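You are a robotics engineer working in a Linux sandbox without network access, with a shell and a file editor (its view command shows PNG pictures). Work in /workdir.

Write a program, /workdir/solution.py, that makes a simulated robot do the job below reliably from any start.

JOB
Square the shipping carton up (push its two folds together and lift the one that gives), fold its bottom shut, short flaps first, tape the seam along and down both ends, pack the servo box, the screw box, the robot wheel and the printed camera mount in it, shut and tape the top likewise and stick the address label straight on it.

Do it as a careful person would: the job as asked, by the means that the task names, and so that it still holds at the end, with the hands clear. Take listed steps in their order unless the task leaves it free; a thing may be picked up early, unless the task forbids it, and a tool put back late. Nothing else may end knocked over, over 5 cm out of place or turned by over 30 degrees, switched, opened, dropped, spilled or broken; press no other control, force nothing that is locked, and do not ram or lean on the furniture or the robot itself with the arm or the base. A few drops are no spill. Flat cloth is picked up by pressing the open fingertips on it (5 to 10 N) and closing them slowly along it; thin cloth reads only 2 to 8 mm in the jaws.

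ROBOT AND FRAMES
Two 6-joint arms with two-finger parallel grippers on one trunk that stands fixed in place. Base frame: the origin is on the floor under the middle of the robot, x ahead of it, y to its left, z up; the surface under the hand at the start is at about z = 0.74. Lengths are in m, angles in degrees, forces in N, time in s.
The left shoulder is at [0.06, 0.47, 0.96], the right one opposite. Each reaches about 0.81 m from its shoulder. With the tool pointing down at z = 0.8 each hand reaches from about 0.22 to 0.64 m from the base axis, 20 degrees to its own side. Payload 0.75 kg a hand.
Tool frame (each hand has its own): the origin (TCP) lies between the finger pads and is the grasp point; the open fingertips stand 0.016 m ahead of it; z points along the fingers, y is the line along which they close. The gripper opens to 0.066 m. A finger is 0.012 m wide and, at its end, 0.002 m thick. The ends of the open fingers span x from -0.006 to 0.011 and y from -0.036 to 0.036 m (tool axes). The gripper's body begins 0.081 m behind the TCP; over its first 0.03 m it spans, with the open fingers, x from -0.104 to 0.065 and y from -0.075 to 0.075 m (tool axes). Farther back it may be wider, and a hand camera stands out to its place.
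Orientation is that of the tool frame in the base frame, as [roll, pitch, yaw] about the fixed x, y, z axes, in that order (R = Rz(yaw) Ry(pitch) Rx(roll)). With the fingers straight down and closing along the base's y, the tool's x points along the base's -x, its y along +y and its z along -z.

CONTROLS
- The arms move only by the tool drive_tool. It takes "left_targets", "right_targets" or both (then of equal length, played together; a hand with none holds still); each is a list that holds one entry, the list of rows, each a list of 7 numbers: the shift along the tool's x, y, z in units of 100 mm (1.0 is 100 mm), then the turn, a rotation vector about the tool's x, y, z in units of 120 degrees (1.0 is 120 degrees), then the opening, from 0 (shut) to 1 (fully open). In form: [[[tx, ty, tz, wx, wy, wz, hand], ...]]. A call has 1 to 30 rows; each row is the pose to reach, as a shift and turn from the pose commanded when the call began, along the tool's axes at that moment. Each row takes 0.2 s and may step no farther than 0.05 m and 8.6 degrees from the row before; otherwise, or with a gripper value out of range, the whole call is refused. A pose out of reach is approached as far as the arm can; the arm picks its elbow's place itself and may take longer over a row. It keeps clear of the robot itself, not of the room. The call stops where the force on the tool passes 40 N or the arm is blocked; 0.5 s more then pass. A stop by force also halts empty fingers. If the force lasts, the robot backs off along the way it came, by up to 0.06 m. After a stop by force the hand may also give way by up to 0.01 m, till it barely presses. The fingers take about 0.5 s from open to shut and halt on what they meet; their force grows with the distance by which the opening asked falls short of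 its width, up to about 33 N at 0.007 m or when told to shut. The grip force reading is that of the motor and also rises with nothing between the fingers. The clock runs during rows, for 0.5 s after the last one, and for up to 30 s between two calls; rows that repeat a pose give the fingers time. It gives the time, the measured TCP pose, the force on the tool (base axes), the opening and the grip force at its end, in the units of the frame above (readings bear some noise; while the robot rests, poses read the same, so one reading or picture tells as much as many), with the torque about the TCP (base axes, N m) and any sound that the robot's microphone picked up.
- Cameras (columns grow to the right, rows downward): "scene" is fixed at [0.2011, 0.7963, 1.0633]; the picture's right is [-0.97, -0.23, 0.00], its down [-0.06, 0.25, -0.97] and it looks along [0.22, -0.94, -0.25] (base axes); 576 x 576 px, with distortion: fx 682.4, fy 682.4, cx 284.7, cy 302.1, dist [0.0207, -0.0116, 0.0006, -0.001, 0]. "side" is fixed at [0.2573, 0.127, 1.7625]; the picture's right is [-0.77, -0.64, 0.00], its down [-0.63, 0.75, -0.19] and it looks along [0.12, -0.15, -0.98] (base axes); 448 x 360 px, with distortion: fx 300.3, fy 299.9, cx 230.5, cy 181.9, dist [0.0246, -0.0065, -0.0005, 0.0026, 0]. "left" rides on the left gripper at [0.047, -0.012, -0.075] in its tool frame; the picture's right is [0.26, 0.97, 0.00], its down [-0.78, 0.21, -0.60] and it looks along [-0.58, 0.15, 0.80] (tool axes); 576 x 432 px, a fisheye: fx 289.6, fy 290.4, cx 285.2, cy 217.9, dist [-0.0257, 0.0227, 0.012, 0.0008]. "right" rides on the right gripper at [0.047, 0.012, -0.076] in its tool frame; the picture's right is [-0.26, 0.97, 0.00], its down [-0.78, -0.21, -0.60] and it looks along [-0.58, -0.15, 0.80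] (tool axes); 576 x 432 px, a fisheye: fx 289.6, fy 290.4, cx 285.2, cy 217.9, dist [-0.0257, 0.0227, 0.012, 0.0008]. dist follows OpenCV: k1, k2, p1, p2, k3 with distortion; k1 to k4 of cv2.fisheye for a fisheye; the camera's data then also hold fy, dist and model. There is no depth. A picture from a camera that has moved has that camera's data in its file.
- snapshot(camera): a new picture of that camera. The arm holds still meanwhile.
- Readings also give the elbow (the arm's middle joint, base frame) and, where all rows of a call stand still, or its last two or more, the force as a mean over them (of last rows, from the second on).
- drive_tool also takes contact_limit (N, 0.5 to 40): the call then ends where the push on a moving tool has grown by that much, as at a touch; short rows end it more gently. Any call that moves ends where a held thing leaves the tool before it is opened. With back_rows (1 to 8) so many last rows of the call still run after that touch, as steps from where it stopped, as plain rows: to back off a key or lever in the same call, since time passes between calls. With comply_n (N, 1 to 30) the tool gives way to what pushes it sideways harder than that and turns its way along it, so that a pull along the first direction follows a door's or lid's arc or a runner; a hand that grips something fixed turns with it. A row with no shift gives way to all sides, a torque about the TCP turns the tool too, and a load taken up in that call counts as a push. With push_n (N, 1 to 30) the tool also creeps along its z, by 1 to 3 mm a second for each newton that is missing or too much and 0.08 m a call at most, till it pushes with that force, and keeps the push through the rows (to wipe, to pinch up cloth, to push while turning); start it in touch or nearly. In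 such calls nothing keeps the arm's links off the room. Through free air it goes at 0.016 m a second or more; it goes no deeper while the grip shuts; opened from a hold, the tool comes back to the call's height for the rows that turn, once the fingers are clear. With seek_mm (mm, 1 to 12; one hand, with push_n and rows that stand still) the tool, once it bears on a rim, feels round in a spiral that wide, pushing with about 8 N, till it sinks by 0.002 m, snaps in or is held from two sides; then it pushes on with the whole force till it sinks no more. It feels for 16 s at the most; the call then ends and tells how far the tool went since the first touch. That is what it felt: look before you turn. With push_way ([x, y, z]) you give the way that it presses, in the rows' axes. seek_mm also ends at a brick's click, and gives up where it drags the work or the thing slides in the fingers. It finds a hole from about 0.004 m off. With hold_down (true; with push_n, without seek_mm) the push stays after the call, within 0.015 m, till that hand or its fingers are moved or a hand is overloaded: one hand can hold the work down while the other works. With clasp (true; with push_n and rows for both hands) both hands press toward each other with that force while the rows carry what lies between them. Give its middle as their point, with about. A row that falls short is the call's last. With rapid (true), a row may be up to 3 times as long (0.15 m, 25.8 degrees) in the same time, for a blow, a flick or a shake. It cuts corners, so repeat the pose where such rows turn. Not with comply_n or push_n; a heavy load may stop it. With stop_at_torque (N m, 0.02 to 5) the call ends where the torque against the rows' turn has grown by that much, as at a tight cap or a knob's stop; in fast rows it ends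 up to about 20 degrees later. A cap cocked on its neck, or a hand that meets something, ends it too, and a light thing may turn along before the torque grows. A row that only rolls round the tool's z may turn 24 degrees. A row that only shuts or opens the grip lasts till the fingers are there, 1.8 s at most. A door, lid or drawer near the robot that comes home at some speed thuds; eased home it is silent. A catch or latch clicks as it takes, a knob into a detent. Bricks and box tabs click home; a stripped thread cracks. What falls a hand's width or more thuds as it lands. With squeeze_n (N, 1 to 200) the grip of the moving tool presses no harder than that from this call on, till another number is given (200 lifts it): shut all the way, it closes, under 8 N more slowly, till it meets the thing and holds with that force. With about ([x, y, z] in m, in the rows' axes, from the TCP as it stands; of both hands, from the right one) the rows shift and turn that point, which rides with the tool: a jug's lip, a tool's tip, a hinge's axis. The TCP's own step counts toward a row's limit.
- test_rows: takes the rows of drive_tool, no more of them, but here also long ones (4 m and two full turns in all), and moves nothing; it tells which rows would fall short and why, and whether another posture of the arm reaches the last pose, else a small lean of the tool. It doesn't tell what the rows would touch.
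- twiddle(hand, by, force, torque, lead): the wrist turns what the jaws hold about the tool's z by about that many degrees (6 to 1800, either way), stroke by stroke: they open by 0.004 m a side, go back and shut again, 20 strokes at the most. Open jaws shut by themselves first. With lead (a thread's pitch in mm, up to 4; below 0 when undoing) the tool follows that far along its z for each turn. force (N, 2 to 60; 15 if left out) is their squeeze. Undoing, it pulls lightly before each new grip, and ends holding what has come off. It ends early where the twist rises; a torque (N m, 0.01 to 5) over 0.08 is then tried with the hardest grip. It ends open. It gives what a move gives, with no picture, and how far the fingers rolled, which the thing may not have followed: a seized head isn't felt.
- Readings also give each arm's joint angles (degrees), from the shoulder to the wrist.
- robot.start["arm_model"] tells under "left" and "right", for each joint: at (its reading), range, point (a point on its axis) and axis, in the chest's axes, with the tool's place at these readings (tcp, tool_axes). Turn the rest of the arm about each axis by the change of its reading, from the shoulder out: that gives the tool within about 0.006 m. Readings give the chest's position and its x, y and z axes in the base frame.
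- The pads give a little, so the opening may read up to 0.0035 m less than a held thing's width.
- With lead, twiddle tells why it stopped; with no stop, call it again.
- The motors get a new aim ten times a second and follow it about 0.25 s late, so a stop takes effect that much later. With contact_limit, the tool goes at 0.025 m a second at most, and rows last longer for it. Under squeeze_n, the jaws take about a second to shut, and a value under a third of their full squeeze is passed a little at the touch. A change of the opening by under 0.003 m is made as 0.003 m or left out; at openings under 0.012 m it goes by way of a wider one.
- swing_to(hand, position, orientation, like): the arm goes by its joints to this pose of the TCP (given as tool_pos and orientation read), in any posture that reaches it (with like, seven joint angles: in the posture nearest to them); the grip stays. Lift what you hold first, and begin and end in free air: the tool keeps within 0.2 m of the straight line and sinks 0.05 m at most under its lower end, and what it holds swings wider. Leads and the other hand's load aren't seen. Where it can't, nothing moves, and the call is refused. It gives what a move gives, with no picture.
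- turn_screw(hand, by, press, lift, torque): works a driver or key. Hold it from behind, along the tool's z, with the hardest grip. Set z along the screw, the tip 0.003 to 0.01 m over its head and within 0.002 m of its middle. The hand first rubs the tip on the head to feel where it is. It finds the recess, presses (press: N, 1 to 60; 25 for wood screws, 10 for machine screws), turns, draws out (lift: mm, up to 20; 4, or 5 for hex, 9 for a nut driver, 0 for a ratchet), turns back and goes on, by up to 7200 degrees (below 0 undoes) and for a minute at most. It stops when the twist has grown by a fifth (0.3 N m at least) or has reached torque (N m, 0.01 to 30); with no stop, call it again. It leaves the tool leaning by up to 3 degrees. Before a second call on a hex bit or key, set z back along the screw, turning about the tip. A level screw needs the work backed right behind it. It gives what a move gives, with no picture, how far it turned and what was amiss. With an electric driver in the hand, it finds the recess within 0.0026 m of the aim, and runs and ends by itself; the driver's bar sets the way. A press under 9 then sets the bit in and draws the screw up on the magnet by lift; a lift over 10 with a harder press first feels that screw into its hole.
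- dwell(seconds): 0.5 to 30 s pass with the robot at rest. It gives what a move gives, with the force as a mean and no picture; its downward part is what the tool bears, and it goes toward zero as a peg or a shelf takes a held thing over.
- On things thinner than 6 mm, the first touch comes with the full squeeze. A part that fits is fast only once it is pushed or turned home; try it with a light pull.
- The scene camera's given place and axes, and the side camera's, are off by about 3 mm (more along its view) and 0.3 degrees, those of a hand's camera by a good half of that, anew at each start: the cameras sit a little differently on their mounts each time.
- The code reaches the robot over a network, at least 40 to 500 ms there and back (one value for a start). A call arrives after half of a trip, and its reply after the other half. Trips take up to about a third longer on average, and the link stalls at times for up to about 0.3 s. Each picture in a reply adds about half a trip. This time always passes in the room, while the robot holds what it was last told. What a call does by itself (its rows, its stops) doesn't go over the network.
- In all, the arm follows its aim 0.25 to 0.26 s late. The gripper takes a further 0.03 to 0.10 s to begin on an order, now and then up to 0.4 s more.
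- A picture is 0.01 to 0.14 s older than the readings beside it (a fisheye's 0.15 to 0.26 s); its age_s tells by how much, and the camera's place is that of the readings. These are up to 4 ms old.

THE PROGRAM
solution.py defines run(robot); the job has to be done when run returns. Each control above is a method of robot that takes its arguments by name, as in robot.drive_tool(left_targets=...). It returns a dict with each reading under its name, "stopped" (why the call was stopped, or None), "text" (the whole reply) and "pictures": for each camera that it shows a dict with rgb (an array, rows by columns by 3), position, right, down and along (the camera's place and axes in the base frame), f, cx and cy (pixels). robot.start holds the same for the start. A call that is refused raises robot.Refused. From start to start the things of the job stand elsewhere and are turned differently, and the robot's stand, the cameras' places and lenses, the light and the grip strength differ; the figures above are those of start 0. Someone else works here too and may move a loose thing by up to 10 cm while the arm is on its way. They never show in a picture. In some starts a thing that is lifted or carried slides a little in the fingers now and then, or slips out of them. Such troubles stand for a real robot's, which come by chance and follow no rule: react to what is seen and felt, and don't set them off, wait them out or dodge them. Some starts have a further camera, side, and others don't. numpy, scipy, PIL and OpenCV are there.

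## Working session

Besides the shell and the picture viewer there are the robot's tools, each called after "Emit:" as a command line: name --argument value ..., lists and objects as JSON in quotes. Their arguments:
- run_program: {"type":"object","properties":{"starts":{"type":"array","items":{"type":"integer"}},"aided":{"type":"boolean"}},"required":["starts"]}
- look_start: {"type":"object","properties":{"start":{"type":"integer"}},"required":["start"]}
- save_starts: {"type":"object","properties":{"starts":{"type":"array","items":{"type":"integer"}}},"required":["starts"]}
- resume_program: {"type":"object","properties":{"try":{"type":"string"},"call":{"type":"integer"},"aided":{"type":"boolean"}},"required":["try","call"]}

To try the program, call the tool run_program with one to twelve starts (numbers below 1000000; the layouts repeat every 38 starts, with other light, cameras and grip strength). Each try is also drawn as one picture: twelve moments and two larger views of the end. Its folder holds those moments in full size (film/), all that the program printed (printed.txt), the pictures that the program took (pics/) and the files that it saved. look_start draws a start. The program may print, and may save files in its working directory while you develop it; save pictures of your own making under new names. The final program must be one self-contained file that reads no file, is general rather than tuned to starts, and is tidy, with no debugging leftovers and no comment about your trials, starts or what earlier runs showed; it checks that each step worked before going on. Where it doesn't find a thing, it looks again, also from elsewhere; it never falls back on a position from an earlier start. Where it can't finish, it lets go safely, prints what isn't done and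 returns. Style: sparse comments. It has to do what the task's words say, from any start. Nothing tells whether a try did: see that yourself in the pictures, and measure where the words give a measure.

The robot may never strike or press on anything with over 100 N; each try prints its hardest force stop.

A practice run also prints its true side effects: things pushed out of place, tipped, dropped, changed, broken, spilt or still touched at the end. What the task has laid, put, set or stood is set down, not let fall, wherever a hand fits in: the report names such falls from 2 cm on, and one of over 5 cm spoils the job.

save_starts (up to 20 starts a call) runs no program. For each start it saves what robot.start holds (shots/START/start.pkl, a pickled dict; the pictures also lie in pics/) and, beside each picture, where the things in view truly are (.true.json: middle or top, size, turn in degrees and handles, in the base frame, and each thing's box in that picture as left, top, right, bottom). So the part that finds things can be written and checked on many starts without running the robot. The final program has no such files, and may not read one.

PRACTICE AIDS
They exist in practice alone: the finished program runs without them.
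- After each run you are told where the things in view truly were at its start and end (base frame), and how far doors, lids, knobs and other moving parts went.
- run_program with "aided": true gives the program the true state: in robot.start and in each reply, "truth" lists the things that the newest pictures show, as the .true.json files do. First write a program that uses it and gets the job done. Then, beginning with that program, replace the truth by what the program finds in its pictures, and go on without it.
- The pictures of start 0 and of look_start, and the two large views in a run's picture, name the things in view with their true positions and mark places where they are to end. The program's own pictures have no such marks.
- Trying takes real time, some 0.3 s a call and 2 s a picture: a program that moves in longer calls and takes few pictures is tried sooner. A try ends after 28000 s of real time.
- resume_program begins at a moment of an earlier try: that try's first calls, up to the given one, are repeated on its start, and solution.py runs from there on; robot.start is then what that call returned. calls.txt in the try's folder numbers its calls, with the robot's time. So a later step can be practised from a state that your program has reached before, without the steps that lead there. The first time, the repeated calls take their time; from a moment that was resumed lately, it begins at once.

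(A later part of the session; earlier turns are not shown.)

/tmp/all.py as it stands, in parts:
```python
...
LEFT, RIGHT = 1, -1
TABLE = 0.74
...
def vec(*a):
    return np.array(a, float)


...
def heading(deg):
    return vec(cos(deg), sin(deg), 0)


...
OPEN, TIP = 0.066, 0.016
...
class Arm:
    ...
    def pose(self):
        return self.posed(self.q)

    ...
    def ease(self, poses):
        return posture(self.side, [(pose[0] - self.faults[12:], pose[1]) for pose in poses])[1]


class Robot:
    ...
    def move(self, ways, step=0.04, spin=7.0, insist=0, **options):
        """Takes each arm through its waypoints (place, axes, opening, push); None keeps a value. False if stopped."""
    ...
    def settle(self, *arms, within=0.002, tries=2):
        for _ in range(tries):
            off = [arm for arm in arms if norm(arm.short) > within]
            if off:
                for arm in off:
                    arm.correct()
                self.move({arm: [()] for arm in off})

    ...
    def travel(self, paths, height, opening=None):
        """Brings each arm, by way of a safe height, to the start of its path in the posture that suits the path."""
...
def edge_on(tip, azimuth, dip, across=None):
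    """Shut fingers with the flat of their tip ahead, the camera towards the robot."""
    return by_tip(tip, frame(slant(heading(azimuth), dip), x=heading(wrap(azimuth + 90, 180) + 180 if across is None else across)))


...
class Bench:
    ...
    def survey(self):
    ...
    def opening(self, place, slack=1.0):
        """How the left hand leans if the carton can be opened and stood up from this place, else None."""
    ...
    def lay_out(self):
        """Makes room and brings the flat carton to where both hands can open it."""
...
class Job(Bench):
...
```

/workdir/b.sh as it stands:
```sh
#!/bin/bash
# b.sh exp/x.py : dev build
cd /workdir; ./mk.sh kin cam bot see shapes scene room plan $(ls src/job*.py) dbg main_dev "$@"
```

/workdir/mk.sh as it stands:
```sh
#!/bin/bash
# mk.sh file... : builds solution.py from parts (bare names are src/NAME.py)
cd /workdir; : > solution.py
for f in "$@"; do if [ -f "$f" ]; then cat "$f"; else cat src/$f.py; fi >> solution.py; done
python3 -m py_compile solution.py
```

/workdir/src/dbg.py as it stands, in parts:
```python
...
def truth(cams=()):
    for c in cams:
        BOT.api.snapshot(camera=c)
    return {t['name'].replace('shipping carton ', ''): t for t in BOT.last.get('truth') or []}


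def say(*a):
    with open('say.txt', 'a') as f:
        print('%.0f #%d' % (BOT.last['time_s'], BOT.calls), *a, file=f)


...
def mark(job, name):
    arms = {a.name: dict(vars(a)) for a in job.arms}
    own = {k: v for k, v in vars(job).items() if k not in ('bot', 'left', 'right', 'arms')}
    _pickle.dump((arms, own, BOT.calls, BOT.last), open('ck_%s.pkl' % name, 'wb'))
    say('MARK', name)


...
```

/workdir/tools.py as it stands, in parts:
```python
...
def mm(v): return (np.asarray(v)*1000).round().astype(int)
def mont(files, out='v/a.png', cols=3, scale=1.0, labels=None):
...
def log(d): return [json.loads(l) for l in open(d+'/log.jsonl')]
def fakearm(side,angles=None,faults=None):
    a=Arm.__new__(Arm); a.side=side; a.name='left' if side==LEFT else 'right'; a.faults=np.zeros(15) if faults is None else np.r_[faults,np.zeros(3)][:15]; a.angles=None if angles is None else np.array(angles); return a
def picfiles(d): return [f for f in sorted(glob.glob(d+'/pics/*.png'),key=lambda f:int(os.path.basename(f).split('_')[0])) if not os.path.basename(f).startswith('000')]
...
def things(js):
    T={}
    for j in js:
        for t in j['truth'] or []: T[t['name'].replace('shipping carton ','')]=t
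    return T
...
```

```bash
cd /workdir; for s in 1 2 5 7; do echo == $s; cut -c1-190 runs/049_start$s/say.txt | grep -v "pick\|  mv" | tail -n 26; done; tail -n 8 runs/049_start1/say.txt
```

```text
== 1
18 #14 MARK survey
49 #32 STOP stopped in row 1 (left hand): the held thing left the tool; the commanded pose is now the 
87 #54 fit [  0.393  -0.046 -77.732] share 0.89 [0.392, -0.043, 0.742] -77.0 lw=2
133 #83 fit [  0.397  -0.045 -77.18   84.742] share 0.84 [0.397, -0.041, 0.742] -77.0 lw=84
133 #83 MARK square
152 #93 FAILED TypeError("unsupported operand type(s) for -: 'float' and 'NoneType'")   File "solution.py", line 984, in watch     self.bot.travel(paths, self.height, OPEN)     ~~~~~~~~~~~~~
== 2
20 #14 MARK survey
63 #39 fit [   0.462   -0.222 -112.001] share 0.97 [0.465, -0.222, 0.742] -112.0 lw=2
81 #46 fit [   0.427   -0.155 -110.855] share 0.93 [0.43, -0.154, 0.742] -111.0 lw=2
84 #49 fit [   0.426   -0.155 -110.788] share 0.91 [0.43, -0.154, 0.742] -111.0 lw=2
99 #55 fit [  0.371  -0.146 -73.415] share 0.87 [0.374, -0.146, 0.742] -73.0 lw=2
131 #78 fit [  0.371  -0.146 -73.236   2.074] share 0.91 [0.374, -0.146, 0.742] -73.0 lw=2
134 #81 fit [  0.371  -0.146 -73.528] share 0.85 [0.374, -0.146, 0.742] -73.0 lw=2
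168 #106 fit [  0.36   -0.119 -73.03    2.172] share 0.89 [0.364, -0.119, 0.742] -73.0 lw=2
171 #109 fit [  0.361  -0.119 -72.953] share 0.81 [0.364, -0.119, 0.742] -73.0 lw=2
206 #134 fit [  0.348  -0.091 -73.156   2.235] share 0.88 [0.352, -0.09, 0.742] -73.0 lw=2
208 #137 fit [  0.349  -0.09  -72.952] share 0.84 [0.352, -0.09, 0.742] -73.0 lw=2
243 #163 fit [  0.336  -0.061 -73.037   2.312] share 0.89 [0.34, -0.061, 0.742] -73.0 lw=2
246 #166 fit [  0.337  -0.061 -72.789] share 0.80 [0.34, -0.061, 0.742] -73.0 lw=2
264 #172 fit [  0.377  -0.136 -74.948] share 0.88 [0.38, -0.136, 0.742] -75.0 lw=2
298 #197 fit [  0.365  -0.108 -74.716   2.433] share 0.92 [0.369, -0.108, 0.742] -75.0 lw=2
298 #197 FAILED Failed('the carton does not stay square')
== 5
18 #14 MARK survey
28 #20 STOP stopped in row 2 (left hand): the force on the tool passed its limit at 40 N (the readings
78 #55 fit [  0.353  -0.103 -63.967] share 0.87 [0.351, -0.098, 0.742] -63.0 lw=2
108 #79 fit [  0.354  -0.105 -63.916   1.789] share 0.96 [0.351, -0.1, 0.742] -64.0 lw=2
111 #82 fit [  0.353  -0.105 -64.227] share 0.90 [0.351, -0.1, 0.742] -64.0 lw=2
141 #107 fit [  0.339  -0.082 -64.984   1.963] share 0.92 [0.337, -0.077, 0.742] -65.0 lw=2
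163 #123 fit [  0.339  -0.082 -64.961] share 0.86 [0.337, -0.077, 0.742] -65.0 lw=2
180 #129 fit [  0.348  -0.072 -70.667] share 0.89 [0.345, -0.068, 0.742] -70.0 lw=2
212 #156 fit [  0.336  -0.047 -71.203   1.908] share 0.87 [0.333, -0.042, 0.742] -71.0 lw=2
232 #170 fit [  0.335  -0.046 -71.346] share 0.87 [0.333, -0.042, 0.742] -71.0 lw=2
249 #176 fit [  0.335  -0.046 -71.641] share 0.91 [0.333, -0.042, 0.742] -71.0 lw=2
251 #179 fit [  0.335  -0.046 -71.48 ] share 0.88 [0.333, -0.042, 0.742] -71.0 lw=2
269 #185 fit [  0.335  -0.047 -71.362] share 0.88 [0.333, -0.042, 0.742] -71.0 lw=2
270 #188 fit [  0.334  -0.047 -71.511] share 0.88 [0.333, -0.042, 0.742] -71.0 lw=2
288 #194 fit [  0.335  -0.047 -71.38 ] share 0.88 [0.333, -0.042, 0.742] -71.0 lw=2
289 #197 fit [  0.335  -0.046 -71.421] share 0.86 [0.333, -0.042, 0.742] -71.0 lw=2
307 #203 fit [  0.335  -0.047 -71.232] share 0.87 [0.333, -0.042, 0.742] -71.0 lw=2
309 #206 fit [  0.335  -0.046 -71.647] share 0.89 [0.333, -0.042, 0.742] -71.0 lw=2
326 #212 fit [  0.335  -0.047 -71.374] share 0.88 [0.333, -0.042, 0.742] -71.0 lw=2
328 #215 fit [  0.335  -0.046 -71.504] share 0.88 [0.333, -0.042, 0.742] -71.0 lw=2
345 #221 fit [  0.335  -0.047 -71.341] share 0.83 [0.333, -0.042, 0.742] -71.0 lw=2
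345 #221 FAILED Failed('the flat carton could not be brought within reach')
== 7
21 #14 MARK survey
108 #57 fit [  0.396  -0.15  -68.265] share 0.82 [0.399, -0.147, 0.742] -68.0 lw=2
124 #63 fit [  0.393  -0.107 -69.59 ] share 0.80 [0.395, -0.105, 0.742] -69.0 lw=2
159 #87 fit [  0.392  -0.108 -69.642   2.065] share 0.95 [0.394, -0.106, 0.742] -70.0 lw=2
162 #90 fit [  0.392  -0.109 -69.728] share 0.81 [0.394, -0.106, 0.742] -70.0 lw=2
197 #114 fit [  0.392  -0.109 -69.994   2.002] share 0.90 [0.394, -0.107, 0.742] -70.0 lw=2
201 #117 fit [  0.391  -0.109 -70.113] share 0.81 [0.394, -0.107, 0.742] -70.0 lw=2
254 #147 fit [  0.398  -0.11  -71.466  86.174] share 0.79 None lw=86
254 #147 MARK square
277 #160 fit [  0.357  -0.13  -81.502  83.562   0.771   1.638  -0.365   3.954] share 0.84 [0.282, -0.133, 0.866] -81.0 ftf=2 lw=84
277 #160 stand [0.282, -0.133, 0.866] -81.0 ftf=2 lw=84
277 #160 MARK stood
294 #165 fold_short [0.299, -0.18, 0.866] -27.0 lw=63
298 #168 fit [  0.358  -0.137 -26.809  63.074  -0.214  76.375  -0.973  72.802] share 0.66 [0.299, -0.18, 0.866] -27.0 lw=63
317 #175 crease [0.299, -0.182, 0.866] -27.0 lw=72
326 #179 STOP stopped in row 8 (right hand): the held thing left the tool; the commanded pose is now the
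333 #182 crease [0.318, -0.193, 0.866] -26.0 lw=72
336 #185 fit [  0.369  -0.14  -25.649  71.34   -3.156 101.285  -0.672 102.514] share 0.65 [0.318, -0.193, 0.866] -26.0 lw=72
336 #185 FAILED Failed('the left hand cannot reach [ 0.3  -0.26  1.04]')
141 #87   mv  l short [0 0 1] F [ 1. -2.  2.] gap 0.0450 r short [-2 -3 -1] F [4. 3. 1.] gap 0.0660 [0.397, -0.041, 0.742] -77.0 lw=84 
143 #88   mv  l short [-1  0  0] F [ -0. -10.  -7.] gap 0.0450 r short [-2 -3 -1] F [ 4.  2. -0.] gap 0.0660 [0.397, -0.041, 0.742] -77.0 lw=84 
144 #89   mv  l short [ -2   2 -11] F [ 0. -4.  1.] gap 0.0039 r short [-2 -2 -1] F [3. 2. 1.] gap 0.0660 [0.396, -0.041, 0.742] -77.0 bbf=-10 lw=84 
148 #90   mv  l short [ -1  -1 -12] F [-13.  15.  -5.] gap 0.0024 r short [-1 -2 -1] F [ 3.  2. -0.] gap 0.0660 [0.295, -0.126, 0.871] -82.0 bbf=-2 lw=84 
149 #91   mv  l short [-1  0 -7] F [-12.  16.  -5.] gap 0.0024 r short [-2 -2 -1] F [ 2.  2. -0.] gap 0.0660 [0.293, -0.128, 0.867] -82.0 bbf=-2 lw=84 
151 #92   mv  l short [-2  0 -3] F [ 4. -5.  1.] gap 0.0445 r short [-1 -2 -1] F [2. 1. 0.] gap 0.0660 [0.295, -0.126, 0.866] -82.0 lw=84 
152 #93   mv  l short [2 0 0] F [ 1.  0. -4.] gap 0.0445 r short [-1 -2 -1] F [3. 1. 0.] gap 0.0660 [0.295, -0.126, 0.866] -82.0 lw=84 
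152 #93 FAILED TypeError("unsupported operand type(s) for -: 'float' and 'NoneType'")   File "solution.py", line 984, in watch     self.bot.travel(paths, self.height, OPEN)     ~~~~~~~~~~~~~~~^^^^^^^^^^^^^^^^^^^^^^^^^^   File "solution.py", line 458, in travel     n = math.ceil(max(norm(end - start) / 0.04, np.abs(q1 - q0).max() / 7, 1))                                                        ~~~^~~~ TypeError: unsupported operand type(s) for -: 'float' and 'NoneType' 
```

```bash
cd /workdir && cat > t6.py <<'EOF'
from tools import *
def bendlog(d,a,b):
    for j in log(d):
        if a<=j['n']<=b and not j['pic']:
            T=things([j]); c=T.get('shipping carton'); 
            if not c: continue
            u=heading(c['yaw']); w=heading(c['yaw']+90); B=np.column_stack([u,w,Z]); c0=np.r_[c['centre'][:2],TABLE]
            s='%d t%.0f c %s %.0f lw %.1f '%(j['n'],j['t'],mm(c['centre']),c['yaw'],T['left wall']['now'] if 'left wall' in T else -1)
            for n,side in (('left',LEFT),('right',RIGHT)):
                A=fakearm(side,j[n]['angles'],j[n]['faults']); p,R=A.pose; tip=p+TIP*R[:,2]
                s+='| tip %s short %s F %s '%(mm((tip-c0)@B),mm(np.array(j[n]['short'])@B),(np.array(j[n]['force'])@B).round(0))
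            print(s,(j['stopped'] or '')[:40])
if __name__=='__main__':
    bendlog('runs/'+sys.argv[1],int(sys.argv[2]),int(sys.argv[3]))
EOF
python3 t6.py 049_start2 57 76; echo; python3 t6.py 049_start2 86 103;  echo; python3 t6.py 049_start1 57 72
```

```text
57 t105 c [ 374 -146  742] -73 lw 2.0 | tip [-123   -2    4] short [ 0  0 -3] F [-11.  -3.   7.] | tip [272  -5   1] short [0 0 0] F [0. 2. 2.]  
58 t107 c [ 374 -146  742] -73 lw 2.0 | tip [-111    1    4] short [ 1 -3 -3] F [-15.  -4.   8.] | tip [257  -5   1] short [1 0 0] F [ 2.  8. -6.]  
59 t108 c [ 374 -143  742] -73 lw 2.0 | tip [-107    0    4] short [ 1 -3 -3] F [-13.  -3.   8.] | tip [256  -7   1] short [5 1 0] F [ 3.  9. -5.]  
60 t108 c [ 374 -144  742] -73 lw 2.0 | tip [-108    1    4] short [ 0 -3 -3] F [-14.  -4.   8.] | tip [255  -7   1] short [5 1 0] F [ 5.  1. -6.]  
61 t110 c [ 374 -144  742] -73 lw 2.0 | tip [-107    1    4] short [ 0 -3 -3] F [-15.  -2.   9.] | tip [255  -7   1] short [5 1 0] F [ 7.  3. -4.]  
62 t110 c [ 374 -144  742] -73 lw 2.0 | tip [-107    0    3] short [ 0 -3 -3] F [-9.  2.  8.] | tip [255  -7   1] short [5 1 0] F [10.  3. -4.]  
63 t111 c [ 373 -144  742] -74 lw 2.0 | tip [-107   -1    3] short [ 0 -3 -3] F [-14.   1.   9.] | tip [255  -2   1] short [5 2 0] F [13.  0. -4.]  
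64 t112 c [ 373 -144  744] -74 lw 2.0 | tip [-107   -1    3] short [ 0 -3 -3] F [-13.   1.   9.] | tip [255  -3   9] short [5 3 1] F [12.  5. -6.]  
65 t113 c [ 373 -144  746] -74 lw 2.0 | tip [-107   -1    3] short [ 0 -3 -3] F [-13.   1.  10.] | tip [255  -3  16] short [4 3 2] F [12.  4. -5.]  
66 t114 c [ 373 -144  749] -74 lw 2.0 | tip [-107   -1    3] short [ 0 -3 -3] F [-14.   0.  10.] | tip [254  -3  24] short [4 3 1] F [12.  3. -5.]  
67 t115 c [ 373 -143  751] -74 lw 2.0 | tip [-106   -1    3] short [ 0 -3 -3] F [-15.   1.  10.] | tip [254  -4  34] short [3 4 1] F [12.  1. -4.]  
68 t116 c [ 373 -143  755] -74 lw 2.0 | tip [-106   -1    3] short [ 0 -3 -2] F [-14.   1.  11.] | tip [252  -3  46] short [1 2 0] F [12. -0. -4.]  
69 t118 c [ 374 -142  760] -73 lw 2.0 | tip [-105    0    3] short [ 0 -3 -2] F [-11.   2.  10.] | tip [250  -5  62] short [-2 -1 -2] F [12.  3. -2.]  
70 t119 c [ 374 -141  764] -73 lw 2.0 | tip [-104   -1    3] short [ 0 -3 -2] F [-15.  -0.  12.] | tip [247  -5  78] short [-7 -1 -3] F [12. -1. -3.]  
71 t120 c [ 374 -140  769] -73 lw 2.0 | tip [-103   -1    3] short [ 0 -3 -2] F [-14.  -1.  11.] | tip [244  -5  94] short [-15  -2  -3] F [14.  0. -2.]  
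72 t122 c [ 374 -142  759] -73 lw 2.0 | tip [-105    0    3] short [ 0 -3 -2] F [-6.  1.  6.] | tip [250  -6  61] short [-3  1 -1] F [ 6. -1.  5.]  
73 t123 c [ 374 -144  750] -73 lw 2.0 | tip [-106    1    4] short [-1 -4 -3] F [-9. -1.  7.] | tip [254  -6  30] short [2 0 0] F [4. 1. 4.]  
74 t124 c [ 374 -145  743] -73 lw 2.0 | tip [-107    1    4] short [-1 -3 -3] F [-9. -1.  6.] | tip [255  -6   5] short [3 1 1] F [3. 0. 3.]  
75 t127 c [ 374 -146  742] -73 lw 2.0 | tip [-139   -1   81] short [ 0 -1  0] F [ 0. -1. -6.] | tip [264  -4  86] short [-1 -1  0] F [-0.  1. -6.]  
76 t131 c [ 374 -146  742] -73 lw 2.0 | tip [-129  -26  299] short [0 0 0] F [-14.  -2.  -6.] | tip [  63 -117  299] short [-1  0  0] F [-3.  5.  3.]  

86 t144 c [ 374 -145  742] -73 lw 2.0 | tip [-107    1    4] short [-1 -3 -3] F [-14.  -3.   8.] | tip [256  -7   1] short [4 1 0] F [ 2.  3. -6.]  
87 t144 c [ 374 -146  742] -73 lw 2.0 | tip [-107    1    4] short [-1 -3 -3] F [-13.  -1.   7.] | tip [255  -6   1] short [3 1 0] F [ 5.  2. -5.]  
88 t146 c [ 374 -146  742] -73 lw 2.0 | tip [-107    1    4] short [-2 -3 -3] F [-8.  1.  7.] | tip [255  -6   1] short [3 1 0] F [ 9.  4. -4.]  
89 t147 c [ 374 -146  742] -73 lw 2.0 | tip [-107    1    4] short [-2 -3 -3] F [-12.   0.   8.] | tip [255  -6   1] short [3 1 0] F [10.  6. -5.]  
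90 t148 c [ 374 -146  742] -73 lw 2.0 | tip [-107    1    4] short [-2 -3 -3] F [-14.   1.  10.] | tip [255  -6   1] short [3 1 0] F [16.  2. -5.]  
91 t149 c [ 374 -145  742] -73 lw 2.0 | tip [-106    1    4] short [-2 -3 -3] F [-14.  -0.   9.] | tip [255  -6   1] short [4 1 0] F [17.  5. -3.]  
92 t150 c [ 373 -145  744] -74 lw 2.0 | tip [-106    0    4] short [-2 -3 -3] F [-17.  -1.  10.] | tip [255  -4   9] short [4 4 2] F [15.  3. -6.]  
93 t151 c [ 373 -145  746] -74 lw 2.0 | tip [-106    0    4] short [-2 -3 -3] F [-17.  -0.  10.] | tip [255  -4  17] short [4 4 1] F [16.  3. -5.]  
94 t152 c [ 373 -145  748] -74 lw 2.0 | tip [-105    0    4] short [-2 -3 -3] F [-18.  -0.  11.] | tip [255  -4  24] short [3 4 1] F [15.  2. -5.]  
95 t153 c [ 373 -145  751] -74 lw 2.0 | tip [-105    0    4] short [-2 -3 -3] F [-17.  -1.  10.] | tip [253  -4  33] short [2 4 2] F [15. -0. -4.]  
96 t154 c [ 374 -144  755] -73 lw 2.0 | tip [-105    1    4] short [-2 -3 -3] F [-13.   2.   9.] | tip [252  -7  46] short [0 2 0] F [14. -1. -5.]  
97 t155 c [ 374 -144  760] -73 lw 2.0 | tip [-105    1    4] short [-2 -3 -3] F [-16.  -1.  10.] | tip [250  -5  62] short [-3  0 -2] F [13.  1. -3.]  
98 t156 c [ 374 -143  764] -73 lw 2.0 | tip [-104    0    4] short [-2 -3 -3] F [-11.   1.  11.] | tip [247  -5  77] short [-8 -1 -2] F [14. -1. -2.]  
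99 t157 c [ 374 -142  769] -73 lw 2.0 | tip [-103    0    4] short [-2 -3 -3] F [-12.   1.  11.] | tip [244  -5  94] short [-16   0  -3] F [14. -0. -1.]  
100 t159 c [ 374 -144  759] -73 lw 2.0 | tip [-105    1    4] short [-2 -3 -3] F [-14.  -2.   7.] | tip [250  -6  60] short [-4  1  0] F [7. 1. 4.]  
101 t160 c [ 374 -145  750] -73 lw 2.0 | tip [-106    1    4] short [-2 -3 -3] F [-13.  -2.   6.] | tip [253  -6  30] short [3 1 0] F [4. 1. 2.]  
102 t162 c [ 374 -145  743] -73 lw 2.0 | tip [-106    1    4] short [-2 -3 -3] F [-11.  -3.   5.] | tip [255  -7   6] short [4 2 0] F [ 3. -2.  4.]  
103 t164 c [ 364 -119  742] -73 lw 2.0 | tip [-108    1   82] short [-2  0 -1] F [ 1. -0. -6.] | tip [293  -3  87] short [-1  0 -1] F [-0.  0. -6.]  

57 t93 c [392 -43 742] -77 lw 2.0 | tip [-120    1   20] short [0 1 1] F [-6. -5.  3.] | tip [277  -3  22] short [-1  0 -1] F [-0.  8. -5.]  
58 t94 c [392 -43 742] -77 lw 2.0 | tip [-118    4    3] short [-2 -2 -2] F [-7. -4.  6.] | tip [276  -3   1] short [0 0 0] F [-0.  0.  3.]  
59 t95 c [392 -43 742] -77 lw 2.0 | tip [-106    5    3] short [ 1 -3 -2] F [-12.  -5.   7.] | tip [261   0   2] short [ 0 -3 -1] F [ 2. -7.  3.]  
60 t96 c [393 -43 742] -77 lw 2.0 | tip [-105    4    3] short [ 0 -3 -2] F [-11.  -3.   9.] | tip [262   0   2] short [ 0 -4 -1] F [ 5. -8.  3.]  
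61 t97 c [393 -43 742] -77 lw 2.0 | tip [-105    4    3] short [ 0 -4 -2] F [-11.  -5.   8.] | tip [262   1   2] short [ 0 -5 -1] F [ 7. -8.  2.]  
62 t98 c [393 -43 742] -77 lw 2.0 | tip [-105    4    3] short [ 0 -4 -2] F [-12.  -2.   7.] | tip [261   0   2] short [ 0 -4 -1] F [10. -8.  2.]  
63 t98 c [393 -43 742] -77 lw 2.0 | tip [-105    4    3] short [ 0 -4 -2] F [-12.  -0.   7.] | tip [261   1   3] short [ 0 -5 -2] F [11.  0.  2.]  
64 t99 c [393 -43 742] -77 lw 2.0 | tip [-105    4    3] short [ 0 -4 -2] F [-17.  -4.  10.] | tip [262   2   3] short [ 0 -5 -2] F [15.  1.  4.]  
65 t100 c [392 -43 744] -77 lw 2.0 | tip [-105    5    3] short [-1 -4 -2] F [-15.  -1.  10.] | tip [261   0  12] short [ 1 -3 -1] F [12.  1. -6.]  
66 t101 c [392 -43 746] -77 lw 2.4 | tip [-105    5    3] short [-1 -4 -2] F [-15.  -1.  10.] | tip [260   0  18] short [ 1 -3  0] F [13.  1. -6.]  
67 t102 c [392 -43 746] -77 lw 5.6 | tip [-105    5    3] short [-1 -4 -2] F [-16.   1.  11.] | tip [259   0  26] short [ 0 -3 -1] F [12.  0. -6.]  
68 t103 c [392 -43 747] -77 lw 8.0 | tip [-105    5    3] short [-1 -4 -2] F [-15.  -1.   9.] | tip [258   0  36] short [-1 -3 -1] F [13. -0. -6.]  
69 t104 c [392 -43 751] -77 lw 8.0 | tip [-105    5    3] short [-1 -4 -2] F [-17.  -1.  11.] | tip [257   0  48] short [-3 -3 -2] F [12.  1. -4.]  
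70 t105 c [392 -42 755] -77 lw 8.0 | tip [-104    5    3] short [ 0 -4 -2] F [-11.   3.   9.] | tip [255   0  62] short [-6 -3 -2] F [12. -0. -4.]  
71 t106 c [393 -43 745] -77 lw 28.1 | tip [-105    4    2] short [ 0 -4 -1] F [-12.  -1.   9.] | tip [242   1  77] short [-3 -5 -2] F [ 8. -1. -5.]  
72 t107 c [393 -44 742] -77 lw 41.2 | tip [-106    4    3] short [-1 -4 -2] F [-13.  -3.   7.] | tip [226   2  96] short [ 0 -5 -5] F [ 8.  0. -2.]  
```

```bash
cd /workdir && cat > exp/r2.py <<'EOF'


def run(robot):
    job = Job(robot)
    job.survey(); job.height = 0.9; job.lay_out(); mark(job, 'laid')
    bot, left, right = job.bot, job.left, job.right
    def now():
        T = truth(); c = T['shipping carton']
        return vec(*c['centre'][:2], c['yaw']), T['left wall']['now'] if 'left wall' in T else 180 - T['back wall']['now']
    first = True
    skew = (job.opening(job.flat, 0.3) or (0, 45))[0]
    for ld, lh, rd, rh in ((55, 0, 80, 0), (55, 0, 55, 6), (55, 0, 55, 7.5), (65, 0, 55, 6), (65, 0, 55, 4.5), (65, 0, 70, 0), (45, 0, 55, 6), (65, 0, 92, 0)):
        truth(['scene'])
        place = now()[0]; u = heading(place[2]); c = vec(*place[:2], TABLE)
        def L(s, h): return edge_on(c + u * (-0.107 - s) + h * Z, place[2] + skew, ld)
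        def R(s, h): return edge_on(c + u * (0.258 + s) + h * Z, place[2] + 180, rd)
        if left.ease([L(0, 0)]) < 3: say('no reach', ld); continue
        bot.travel({left: [L(0.012, 0.015)], right: [R(0.012, 0.015)]}, 0.9 if first else 0, 0); first = False
        bot.settle(left, right)
        bot.move({left: [L(0.012, -0.004)], right: [R(0.012, -0.004)]}, step=0.007)
        zl, zr = ((a.pose[0] + TIP * a.pose[1][:, 2])[2] - TABLE for a in job.arms)
        hl, hr = zl - 0.001, zr + rh / 1000 - 0.001 * (rh == 0)
        if rh:
            bot.move({right: [R(0.008, hr)]}); bot.settle(right, within=0.0006, tries=3)
        def push(force, lift):
            bot.move({left: [(*L(-0.001, hl), None, 0.5 * force * u)], right: [(*R(-0.001 - 0.0, hr + lift), None, -force * u)]}, step=0.012, insist=1)
        push(0, 0); push(4, 0); push(8, 0)
        got = (right.pose[0] + TIP * right.pose[1][:, 2])[2] - TABLE - zr
        push(12, 0); push(12, 0.008); push(12, 0.018)
        out = []
        for force in np.arange(15, 38, 3.5):
            push(force, 0.018); out.append('%.0f:%.1f' % (right.force @ u, now()[1]))
            if now()[1] > 5.5 or bot.stopped: break
        for f in (28, 24, 20, 16, 12, 8):
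            if f < force: push(f, 0.018)
        push(6, 0.008); push(4, 0.001); push(0, 0.001)
        bot.move({left: [L(0.015, hl + 0.002), L(0.015, 0.015)], right: [R(0.015, hr + 0.002), R(0.015, 0.015)]}, step=0.015)
        say('TRIAL', ld, rd, rh, 'z %.1f %.1f got %.1f' % (zl * 1000, zr * 1000, got * 1000), *out, 'moved', mm(now()[0] - place)[:2], 'end %.1f' % now()[1])
EOF
./b.sh exp/r2.py
```

```text
(no output)
```

Emit:
run_program --starts '[2,5,7]' --aided true

```text
start 2: the program ran to its end; ended at 326 s after 270 calls; force stops 5, the hardest at 41 N; side effects: order right is still touched; picture: runs/050_start2/film.png
truly, at the start (base frame, m): shipping carton middle [0.465, -0.222, 0.742], turned -112.0 degrees; servo box middle [0.324, 0.038, 0.754], turned -155.0 degrees; shipping carton inside top [0.424, -0.205, 0.818], turned -112.0 degrees; screw box middle [0.334, 0.222, 0.756], turned 131.0 degrees; robot wheel middle [0.425, 0.042, 0.751], turned 156.0 degrees; printed camera mount middle [0.423, 0.128, 0.757], turned 142.0 degrees; address label middle [0.527, 0.044, 0.815], turned -96.0 degrees; shipping carton left bottom flap middle [0.398, -0.162, 0.748], turned to 0.0 degrees (shut 90.0, open 0.0); shipping carton front bottom flap middle [0.383, -0.188, 0.742], turned to 0.0 degrees (shut 90.0, open 0.0); label feeder middle [0.553, 0.041, 0.777], turned -96.0 degrees; shipping carton left wall middle [0.476, -0.194, 0.748], turned to 2.0 degrees (shut 90.0, open 0.0); shipping carton back bottom flap middle [0.327, -0.327, 0.751], turned to 0.0 degrees (shut 90.0, open 0.0); shipping carton back wall middle [0.409, -0.361, 0.751], turned to 178.0 degrees (shut 90.0, open 0.0); shipping carton right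 bottom flap middle [0.319, -0.357, 0.744], turned to -0.0 degrees (shut 90.0, open 0.0); shipping carton left top flap middle [0.555, -0.225, 0.748], turned to 0.0 degrees (shut 90.0, open 0.0); shipping carton front top flap middle [0.548, -0.255, 0.742], turned to 0.0 degrees (shut 90.0, open 0.0)
truly, at the end (base frame, m): shipping carton middle [0.456, -0.16, 0.745], turned -95.0 degrees; servo box middle [0.458, 0.221, 0.754], turned -180.0 degrees; shipping carton inside top [0.41, -0.155, 0.821], turned -95.0 degrees; screw box middle [0.334, 0.222, 0.756], turned 131.0 degrees; robot wheel middle [0.558, 0.242, 0.751], turned 154.0 degrees; printed camera mount middle [0.423, 0.128, 0.757], turned 142.0 degrees; address label middle [0.527, 0.044, 0.815], turned -96.0 degrees; shipping carton right wall middle [0.441, -0.34, 0.752], turned to 2.0 degrees (shut 90.0, open 0.0); shipping carton back wall middle [0.443, -0.31, 0.758], turned to 178.0 degrees (shut 90.0, open 0.0); shipping carton right top flap middle [0.526, -0.347, 0.753], turned to 0.1 degrees (shut 90.0, open 0.0); shipping carton right bottom flap middle [0.356, -0.333, 0.752], turned to 0.4 degrees (shut 90.0, open 0.0); shipping carton left bottom flap middle [0.373, -0.123, 0.75], turned to -0.1 degrees (shut 90.0, open 0.0); shipping carton back top flap middle [0.532, -0.317, 0.759], turned to 0.2 degrees (shut 90.0, open 0.0); shipping carton back bottom flap middle [0.355, -0.302, 0.757], turned to 0.0 degrees (shut 90.0, open 0.0); shipping carton front bottom flap middle [0.367, -0.153, 0.744], turned to 0.5 degrees (shut 90.0, open 0.0); red tape gun middle [0.525, -0.542, 0.769], turned 17.0 degrees
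truly, parts that move: shipping carton left bottom flap turns from 90 (shut) to 0 (open) degrees: 0 at the start, -0.1 to 0.4 on the way, -0.1 at the end; shipping carton front bottom flap turns from 90 (shut) to 0 (open) degrees: 0 at the start, 0 to 0.5 on the way, 0.5 at the end; shipping carton left wall turns from 90 (shut) to 0 (open) degrees: 2 at the start, 2 to 2 on the way, 2 at the end; shipping carton back bottom flap turns from 90 (shut) to 0 (open) degrees: 0 at the start, 0 to 0.2 on the way, 0 at the end; shipping carton back wall turns from 90 (shut) to 0 (open) degrees: 178 at the start, 178 to 178 on the way, 178 at the end; shipping carton right bottom flap turns from 90 (shut) to 0 (open) degrees: -0 at the start, -0 to 0.4 on the way, 0.4 at the end; shipping carton left top flap turns from 90 (shut) to 0 (open) degrees: 0 at the start, 0 to 0.1 on the way, 0.1 at the end; shipping carton front top flap turns from 90 (shut) to 0 (open) degrees: 0 at the start, 0 to 0.1 on the way, 0 at the end

start 5: the program ran to its end; ended at 260 s after 258 calls; force stops 1, the hardest at 45 N; side effects: order is still touched; order left is still touched; picture: runs/050_start5/film.png
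truly, at the start (base frame, m): shipping carton middle [0.351, -0.098, 0.742], turned -63.0 degrees; servo box middle [0.302, 0.077, 0.754], turned -64.0 degrees; shipping carton inside top [0.311, -0.118, 0.818], turned -63.0 degrees; screw box middle [0.346, 0.168, 0.756], turned 28.0 degrees; robot wheel middle [0.354, 0.271, 0.751], turned -15.0 degrees; printed camera mount middle [0.504, 0.011, 0.757], turned 105.0 degrees; address label middle [0.511, 0.219, 0.815], turned -106.0 degrees; label feeder middle [0.536, 0.212, 0.777], turned -106.0 degrees; shipping carton left bottom flap middle [0.262, -0.109, 0.748], turned to 0.0 degrees (shut 90.0, open 0.0); shipping carton front bottom flap middle [0.272, -0.138, 0.742], turned to 0.0 degrees (shut 90.0, open 0.0); shipping carton left top flap middle [0.414, -0.033, 0.748], turned to 0.0 degrees (shut 90.0, open 0.0); shipping carton left wall middle [0.338, -0.071, 0.748], turned to 2.0 degrees (shut 90.0, open 0.0); shipping carton back bottom flap middle [0.339, -0.272, 0.751], turned to 0.0 degrees (shut 90.0, open 0.0); shipping carton front top flap middle [0.43, -0.058, 0.742], turned to 0.0 degrees (shut 90.0, open 0.0); shipping carton back wall middle [0.418, -0.232, 0.751], turned to 178.0 degrees (shut 90.0, open 0.0); shipping carton back top flap middle [0.498, -0.192, 0.751], turned to 0.0 degrees (shut 90.0, open 0.0)
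truly, at the end (base frame, m): shipping carton middle [0.285, 0.002, 0.753], turned -64.0 degrees; servo box middle [0.259, 0.231, 0.754], turned -180.0 degrees; shipping carton inside top [0.247, -0.022, 0.83], turned -64.0 degrees; screw box middle [0.38, 0.169, 0.756], turned 1.0 degrees; robot wheel middle [0.354, 0.271, 0.751], turned -15.0 degrees; printed camera mount middle [0.504, 0.011, 0.757], turned 105.0 degrees; address label middle [0.511, 0.219, 0.815], turned -106.0 degrees; shipping carton left wall middle [0.272, 0.028, 0.762], turned to 2.0 degrees (shut 90.0, open 0.0); shipping carton right wall middle [0.364, -0.16, 0.744], turned to 2.0 degrees (shut 90.0, open 0.0); shipping carton left top flap middle [0.349, 0.065, 0.762], turned to 0.0 degrees (shut 90.0, open 0.0); shipping carton left bottom flap middle [0.196, -0.009, 0.761], turned to 0.2 degrees (shut 90.0, open 0.0); shipping carton back wall middle [0.351, -0.134, 0.752], turned to 178.0 degrees (shut 90.0, open 0.0); shipping carton front top flap middle [0.365, 0.04, 0.753], turned to 0.2 degrees (shut 90.0, open 0.0); shipping carton front bottom flap middle [0.205, -0.037, 0.753], turned to 0.1 degrees (shut 90.0, open 0.0); shipping carton right bottom flap middle [0.287, -0.197, 0.744], turned to 0.0 degrees (shut 90.0, open 0.0); shipping carton back top flap middle [0.431, -0.095, 0.752], turned to 0.3 degrees (shut 90.0, open 0.0)
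truly, parts that move: shipping carton left bottom flap turns from 90 (shut) to 0 (open) degrees: 0 at the start, 0 to 0.2 on the way, 0.2 at the end; shipping carton front bottom flap turns from 90 (shut) to 0 (open) degrees: 0 at the start, 0 to 0.1 on the way, 0.1 at the end; shipping carton left top flap turns from 90 (shut) to 0 (open) degrees: 0 at the start, -0.1 to 0.1 on the way, 0 at the end; shipping carton left wall turns from 90 (shut) to 0 (open) degrees: 2 at the start, 2 to 8.6 on the way, 2 at the end; shipping carton back bottom flap turns from 90 (shut) to 0 (open) degrees: 0 at the start, 0 to 0.4 on the way, 0.4 at the end; shipping carton front top flap turns from 90 (shut) to 0 (open) degrees: 0 at the start, 0 to 0.4 on the way, 0.2 at the end; shipping carton back wall turns from 90 (shut) to 0 (open) degrees: 178 at the start, 171.4 to 178 on the way, 178 at the end; shipping carton back top flap turns from 90 (shut) to 0 (open) degrees: 0 at the start, 0 to 0.3 on the way, 0.3 at the end

start 7: the program ran to its end; ended at 366 s after 275 calls; force stops 0; side effects: none; picture: runs/050_start7/film.png
truly, at the start (base frame, m): shipping carton middle [0.399, -0.147, 0.742], turned -68.0 degrees; servo box middle [0.302, 0.04, 0.754], turned 161.0 degrees; shipping carton inside top [0.357, -0.164, 0.818], turned -68.0 degrees; screw box middle [0.402, 0.144, 0.756], turned -20.0 degrees; robot wheel middle [0.409, 0.03, 0.751], turned 21.0 degrees; printed camera mount middle [0.565, 0.007, 0.757], turned -36.0 degrees; address label middle [0.559, 0.131, 0.815], turned -65.0 degrees; shipping carton left bottom flap middle [0.309, -0.151, 0.748], turned to 0.0 degrees (shut 90.0, open 0.0); shipping carton front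 bottom flap middle [0.316, -0.181, 0.742], turned to 0.0 degrees (shut 90.0, open 0.0); shipping carton back bottom flap middle [0.372, -0.32, 0.751], turned to 0.0 degrees (shut 90.0, open 0.0); shipping carton left wall middle [0.387, -0.119, 0.748], turned to 2.0 degrees (shut 90.0, open 0.0); shipping carton back wall middle [0.455, -0.287, 0.751], turned to 178.0 degrees (shut 90.0, open 0.0); shipping carton right bottom flap middle [0.387, -0.346, 0.744], turned to -0.0 degrees (shut 90.0, open 0.0); shipping carton left top flap middle [0.466, -0.088, 0.748], turned to 0.0 degrees (shut 90.0, open 0.0); label feeder middle [0.582, 0.142, 0.777], turned -65.0 degrees; shipping carton front top flap middle [0.481, -0.114, 0.742], turned to 0.0 degrees (shut 90.0, open 0.0)
truly, at the end (base frame, m): shipping carton middle [0.4, -0.147, 0.742], turned -68.0 degrees; servo box middle [0.265, 0.183, 0.754], turned 0.0 degrees; shipping carton inside top [0.358, -0.163, 0.818], turned -68.0 degrees; screw box middle [0.404, 0.224, 0.756], turned -179.0 degrees; robot wheel middle [0.445, 0.123, 0.751], turned -24.0 degrees; printed camera mount middle [0.565, 0.007, 0.757], turned -36.0 degrees; address label middle [0.559, 0.131, 0.815], turned -65.0 degrees; shipping carton back wall middle [0.455, -0.286, 0.751], turned to 178.0 degrees (shut 90.0, open 0.0); shipping carton right top flap middle [0.545, -0.282, 0.744], turned to 0.0 degrees (shut 90.0, open 0.0); shipping carton right bottom flap middle [0.388, -0.345, 0.745], turned to 0.2 degrees (shut 90.0, open 0.0); shipping carton back top flap middle [0.538, -0.253, 0.751], turned to 0.4 degrees (shut 90.0, open 0.0); shipping carton left wall middle [0.389, -0.119, 0.748], turned to 2.0 degrees (shut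 90.0, open 0.0); shipping carton back bottom flap middle [0.373, -0.319, 0.751], turned to 0.1 degrees (shut 90.0, open 0.0); red tape gun middle [0.401, -0.485, 0.769], turned 3.0 degrees; shipping carton left top flap middle [0.468, -0.087, 0.748], turned to 0.2 degrees (shut 90.0, open 0.0); shipping carton left bottom flap middle [0.31, -0.15, 0.748], turned to 0.2 degrees (shut 90.0, open 0.0)
truly, parts that move: shipping carton left bottom flap turns from 90 (shut) to 0 (open) degrees: 0 at the start, 0 to 0.4 on the way, 0.2 at the end; shipping carton front bottom flap turns from 90 (shut) to 0 (open) degrees: 0 at the start, 0 to 0.2 on the way, 0.2 at the end; shipping carton back bottom flap turns from 90 (shut) to 0 (open) degrees: 0 at the start, 0 to 0.2 on the way, 0.1 at the end; shipping carton left wall turns from 90 (shut) to 0 (open) degrees: 2 at the start, 2 to 9.1 on the way, 2 at the end; shipping carton back wall turns from 90 (shut) to 0 (open) degrees: 178 at the start, 170.9 to 178 on the way, 178 at the end; shipping carton right bottom flap turns from 90 (shut) to 0 (open) degrees: -0 at the start, -0 to 0.3 on the way, 0.2 at the end; shipping carton left top flap turns from 90 (shut) to 0 (open) degrees: 0 at the start, 0 to 0.2 on the way, 0.2 at the end; shipping carton front top flap turns from 90 (shut) to 0 (open) degrees: 0 at the start, 0 to 0.2 on the way, 0.1 at the end
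```

```bash
cd /workdir && for s in 2 5 7; do echo == $s; grep -h "TRIAL\|STOP\|MARK\|reach" runs/050_start$s/say.txt | cut -c1-170; done
```

```text
== 2
99 #55 MARK laid
119 #71 STOP stopped in row 1 (right hand): the arm was blocked; the commanded pose is now the measured
130 #82 TRIAL 55 80 0 z 3.6 -1.4 got 0.2 12:2.0 14:2.0 17:2.0 18:2.0 20:2.0 23:2.0 -1:2.0 moved [ -3 -19] end 2.0
136 #87 STOP stopped in row 3 (right hand): the force on the tool passed its limit at 40 N (the reading
164 #114 TRIAL 55 55 6 z 3.6 19.5 got 7.7 3:2.0 3:2.0 3:2.0 3:2.0 1:2.0 2:2.0 1:2.0 moved [0 2] end 2.0
169 #119 STOP stopped in row 3 (right hand): the force on the tool passed its limit at 41 N (the reading
198 #146 STOP stopped in row 3 (right hand): the force on the tool passed its limit at 40 N (the reading
198 #146 TRIAL 55 55 7.5 z 3.4 20.1 got 8.0 4:2.0 2:2.0 2:2.0 2:2.0 0:2.0 1:2.0 2:2.0 moved [-1  1] end 2.0
204 #151 STOP stopped in row 3 (right hand): the force on the tool passed its limit at 40 N (the reading
231 #178 TRIAL 65 55 6 z 3.5 19.8 got 7.9 3:2.0 1:2.0 3:2.0 3:2.0 3:2.0 2:2.0 3:2.0 moved [-1  2] end 2.0
236 #183 STOP stopped in row 3 (right hand): the force on the tool passed its limit at 41 N (the reading
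263 #210 TRIAL 65 55 4.5 z 3.3 19.7 got 4.8 1:2.0 3:2.0 3:2.0 0:2.0 2:2.0 2:2.0 2:2.0 moved [0 1] end 2.0
292 #237 TRIAL 65 70 0 z 3.2 -1.3 got 0.7 12:2.0 14:2.0 14:2.0 18:2.0 22:2.0 22:2.0 3:2.0 moved [-7 22] end 2.0
326 #269 TRIAL 45 55 6 z 3.7 -0.7 got 3.8 7:2.0 9:2.0 11:2.0 15:2.0 17:2.0 18:2.0 23:2.0 moved [ 95 -23] end 2.0
326 #270 no reach 65
== 5
64 #43 MARK laid
81 #59 STOP stopped in row 1 (right hand): the arm was blocked; the commanded pose is now the measured
92 #71 TRIAL 55 80 0 z 2.5 -1.2 got 0.7 13:2.0 14:2.0 16:2.0 18:2.0 23:2.0 -1:2.0 -0:2.0 moved [-9 17] end 2.0
112 #94 TRIAL 55 55 6 z 2.6 -0.5 got 6.5 13:2.0 16:8.1 moved [0 1] end 2.0
131 #116 TRIAL 55 55 7.5 z 2.4 -0.8 got 7.8 11:3.4 13:8.5 moved [-2  2] end 2.0
151 #139 TRIAL 65 55 6 z 2.4 -0.5 got 6.5 13:2.0 17:4.1 17:7.8 moved [-1  0] end 2.0
156 #144 STOP stopped in row 3 (left hand): the force on the tool passed its limit at 45 N (the readings
179 #171 TRIAL 65 55 4.5 z 2.5 -0.5 got 5.8 1:2.0 2:2.0 3:2.0 2:2.0 1:2.0 1:2.0 0:2.0 moved [-17  29] end 2.0
193 #187 STOP stopped in row 1 (right hand): the arm was blocked; the commanded pose is now the measured
204 #199 TRIAL 65 70 0 z 2.5 -1.2 got 0.5 13:2.0 13:2.0 17:2.0 18:2.0 20:2.0 -0:2.0 -0:2.0 moved [-11  14] end 2.0
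233 #230 TRIAL 45 55 6 z 8.7 -0.9 got 6.7 2:2.0 1:2.0 1:2.0 1:2.0 0:2.0 1:2.0 0:2.0 moved [-17  22] end 2.0
248 #245 STOP stopped in row 1 (right hand): the arm was blocked; the commanded pose is now the measured
260 #258 TRIAL 65 92 0 z 2.6 -1.6 got 0.3 13:2.0 17:2.0 18:2.0 21:2.0 -3:2.0 -3:2.0 -1:2.0 moved [-9 15] end 2.0
== 7
121 #61 MARK laid
142 #76 STOP stopped in row 1 (right hand): the arm was blocked; the commanded pose is now the measured
157 #89 TRIAL 55 80 0 z 2.9 0.5 got 0.6 12:2.0 15:2.0 18:2.0 20:2.0 -1:2.0 0:2.0 -0:2.0 moved [ -2 -16] end 2.0
184 #113 TRIAL 55 55 6 z 2.9 1.1 got 7.4 12:4.9 16:8.5 moved [ 0 -2] end 2.0
208 #136 TRIAL 55 55 7.5 z 2.9 1.3 got 7.8 15:2.0 11:8.0 moved [ 1 -1] end 2.0
237 #162 TRIAL 65 55 6 z 2.8 1.4 got 6.0 11:2.0 16:4.0 14:7.7 moved [ 0 -1] end 2.0
260 #182 STOP stopped in row 1 (right hand): the arm was blocked; the commanded pose is now the measured
274 #195 TRIAL 65 55 4.5 z 2.7 1.0 got 3.1 10:2.0 18:2.0 16:2.0 17:2.0 23:2.0 0:2.0 8:2.0 moved [0 0] end 2.0
295 #213 STOP stopped in row 1 (right hand): the arm was blocked; the commanded pose is now the measured
307 #224 TRIAL 65 70 0 z 2.6 0.8 got 0.5 7:2.0 11:2.0 15:2.0 13:2.0 16:2.0 18:2.0 -0:2.0 moved [-9 10] end 2.0
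334 #247 TRIAL 45 55 6 z 3.2 1.3 got 6.5 13:2.0 14:7.9 moved [ 0 -3] end 2.0
352 #262 STOP stopped in row 1 (right hand): the arm was blocked; the commanded pose is now the measured
366 #275 TRIAL 65 92 0 z 2.6 -0.0 got 0.6 12:2.0 15:2.0 18:2.0 19:2.0 -1:2.0 -0:2.0 -0:2.0 moved [ 17 -28] end 2.0
```

```bash
cd /workdir; grep -A7 "MARK stood" runs/049_start7/say.txt | cut -c1-220; ls runs/049_start7/film; python3 -c "
from tools import *
import glob
f=sorted(glob.glob('runs/049_start7/film/*'))
mont(f[-5:-2]+picfiles('runs/049_start7')[-6:-3],'v/a.png',3,0.8)"
```

```text
277 #160 MARK stood
284 #162   mv  l short [0 0 0] F [0. 0. 3.] gap 0.0329 r short [2 0 0] F [ 1. -1.  3.] gap 0.0329 [0.282, -0.133, 0.866] -81.0 lw=84 
288 #163   mv  l short [-3 -3  4] F [0. 1. 4.] gap 0.0329 r short [-3  4  1] F [ 3. -0.  5.] gap 0.0331 [0.29, -0.151, 0.866] -23.0 lw=39 
294 #165   mv  l short [0 1 1] F [ 6. -8.  0.] gap 0.0329 r short [0 1 2] F [ 1.  1. -4.] gap 0.0329 [0.299, -0.18, 0.866] -27.0 lw=63 
294 #165 fold_short [0.299, -0.18, 0.866] -27.0 lw=63
298 #168 fit [  0.358  -0.137 -26.809  63.074  -0.214  76.375  -0.973  72.802] share 0.66 [0.299, -0.18, 0.866] -27.0 lw=63
306 #171   mv  l short [2 1 1] F [ 5. -2.  0.] gap 0.0660 r short [-1  1 -1] F [ 2. -0.  3.] gap 0.0660 [0.299, -0.18, 0.866] -27.0 lw=63 
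308 #172   mv  l short [2 1 1] F [ 4. -2.  0.] gap 0.0660 r short [-3  0 -7] F [ 4.  4. 16.] gap 0.0660 [0.3, -0.18, 0.867] -27.0 btf=2 
00_0s.png
01_21s.png
02_40s.png
03_72s.png
04_92s.png
05_115s.png
06_139s.png
07_163s.png
08_193s.png
09_244s.png
10_288s.png
11_338s.png
```

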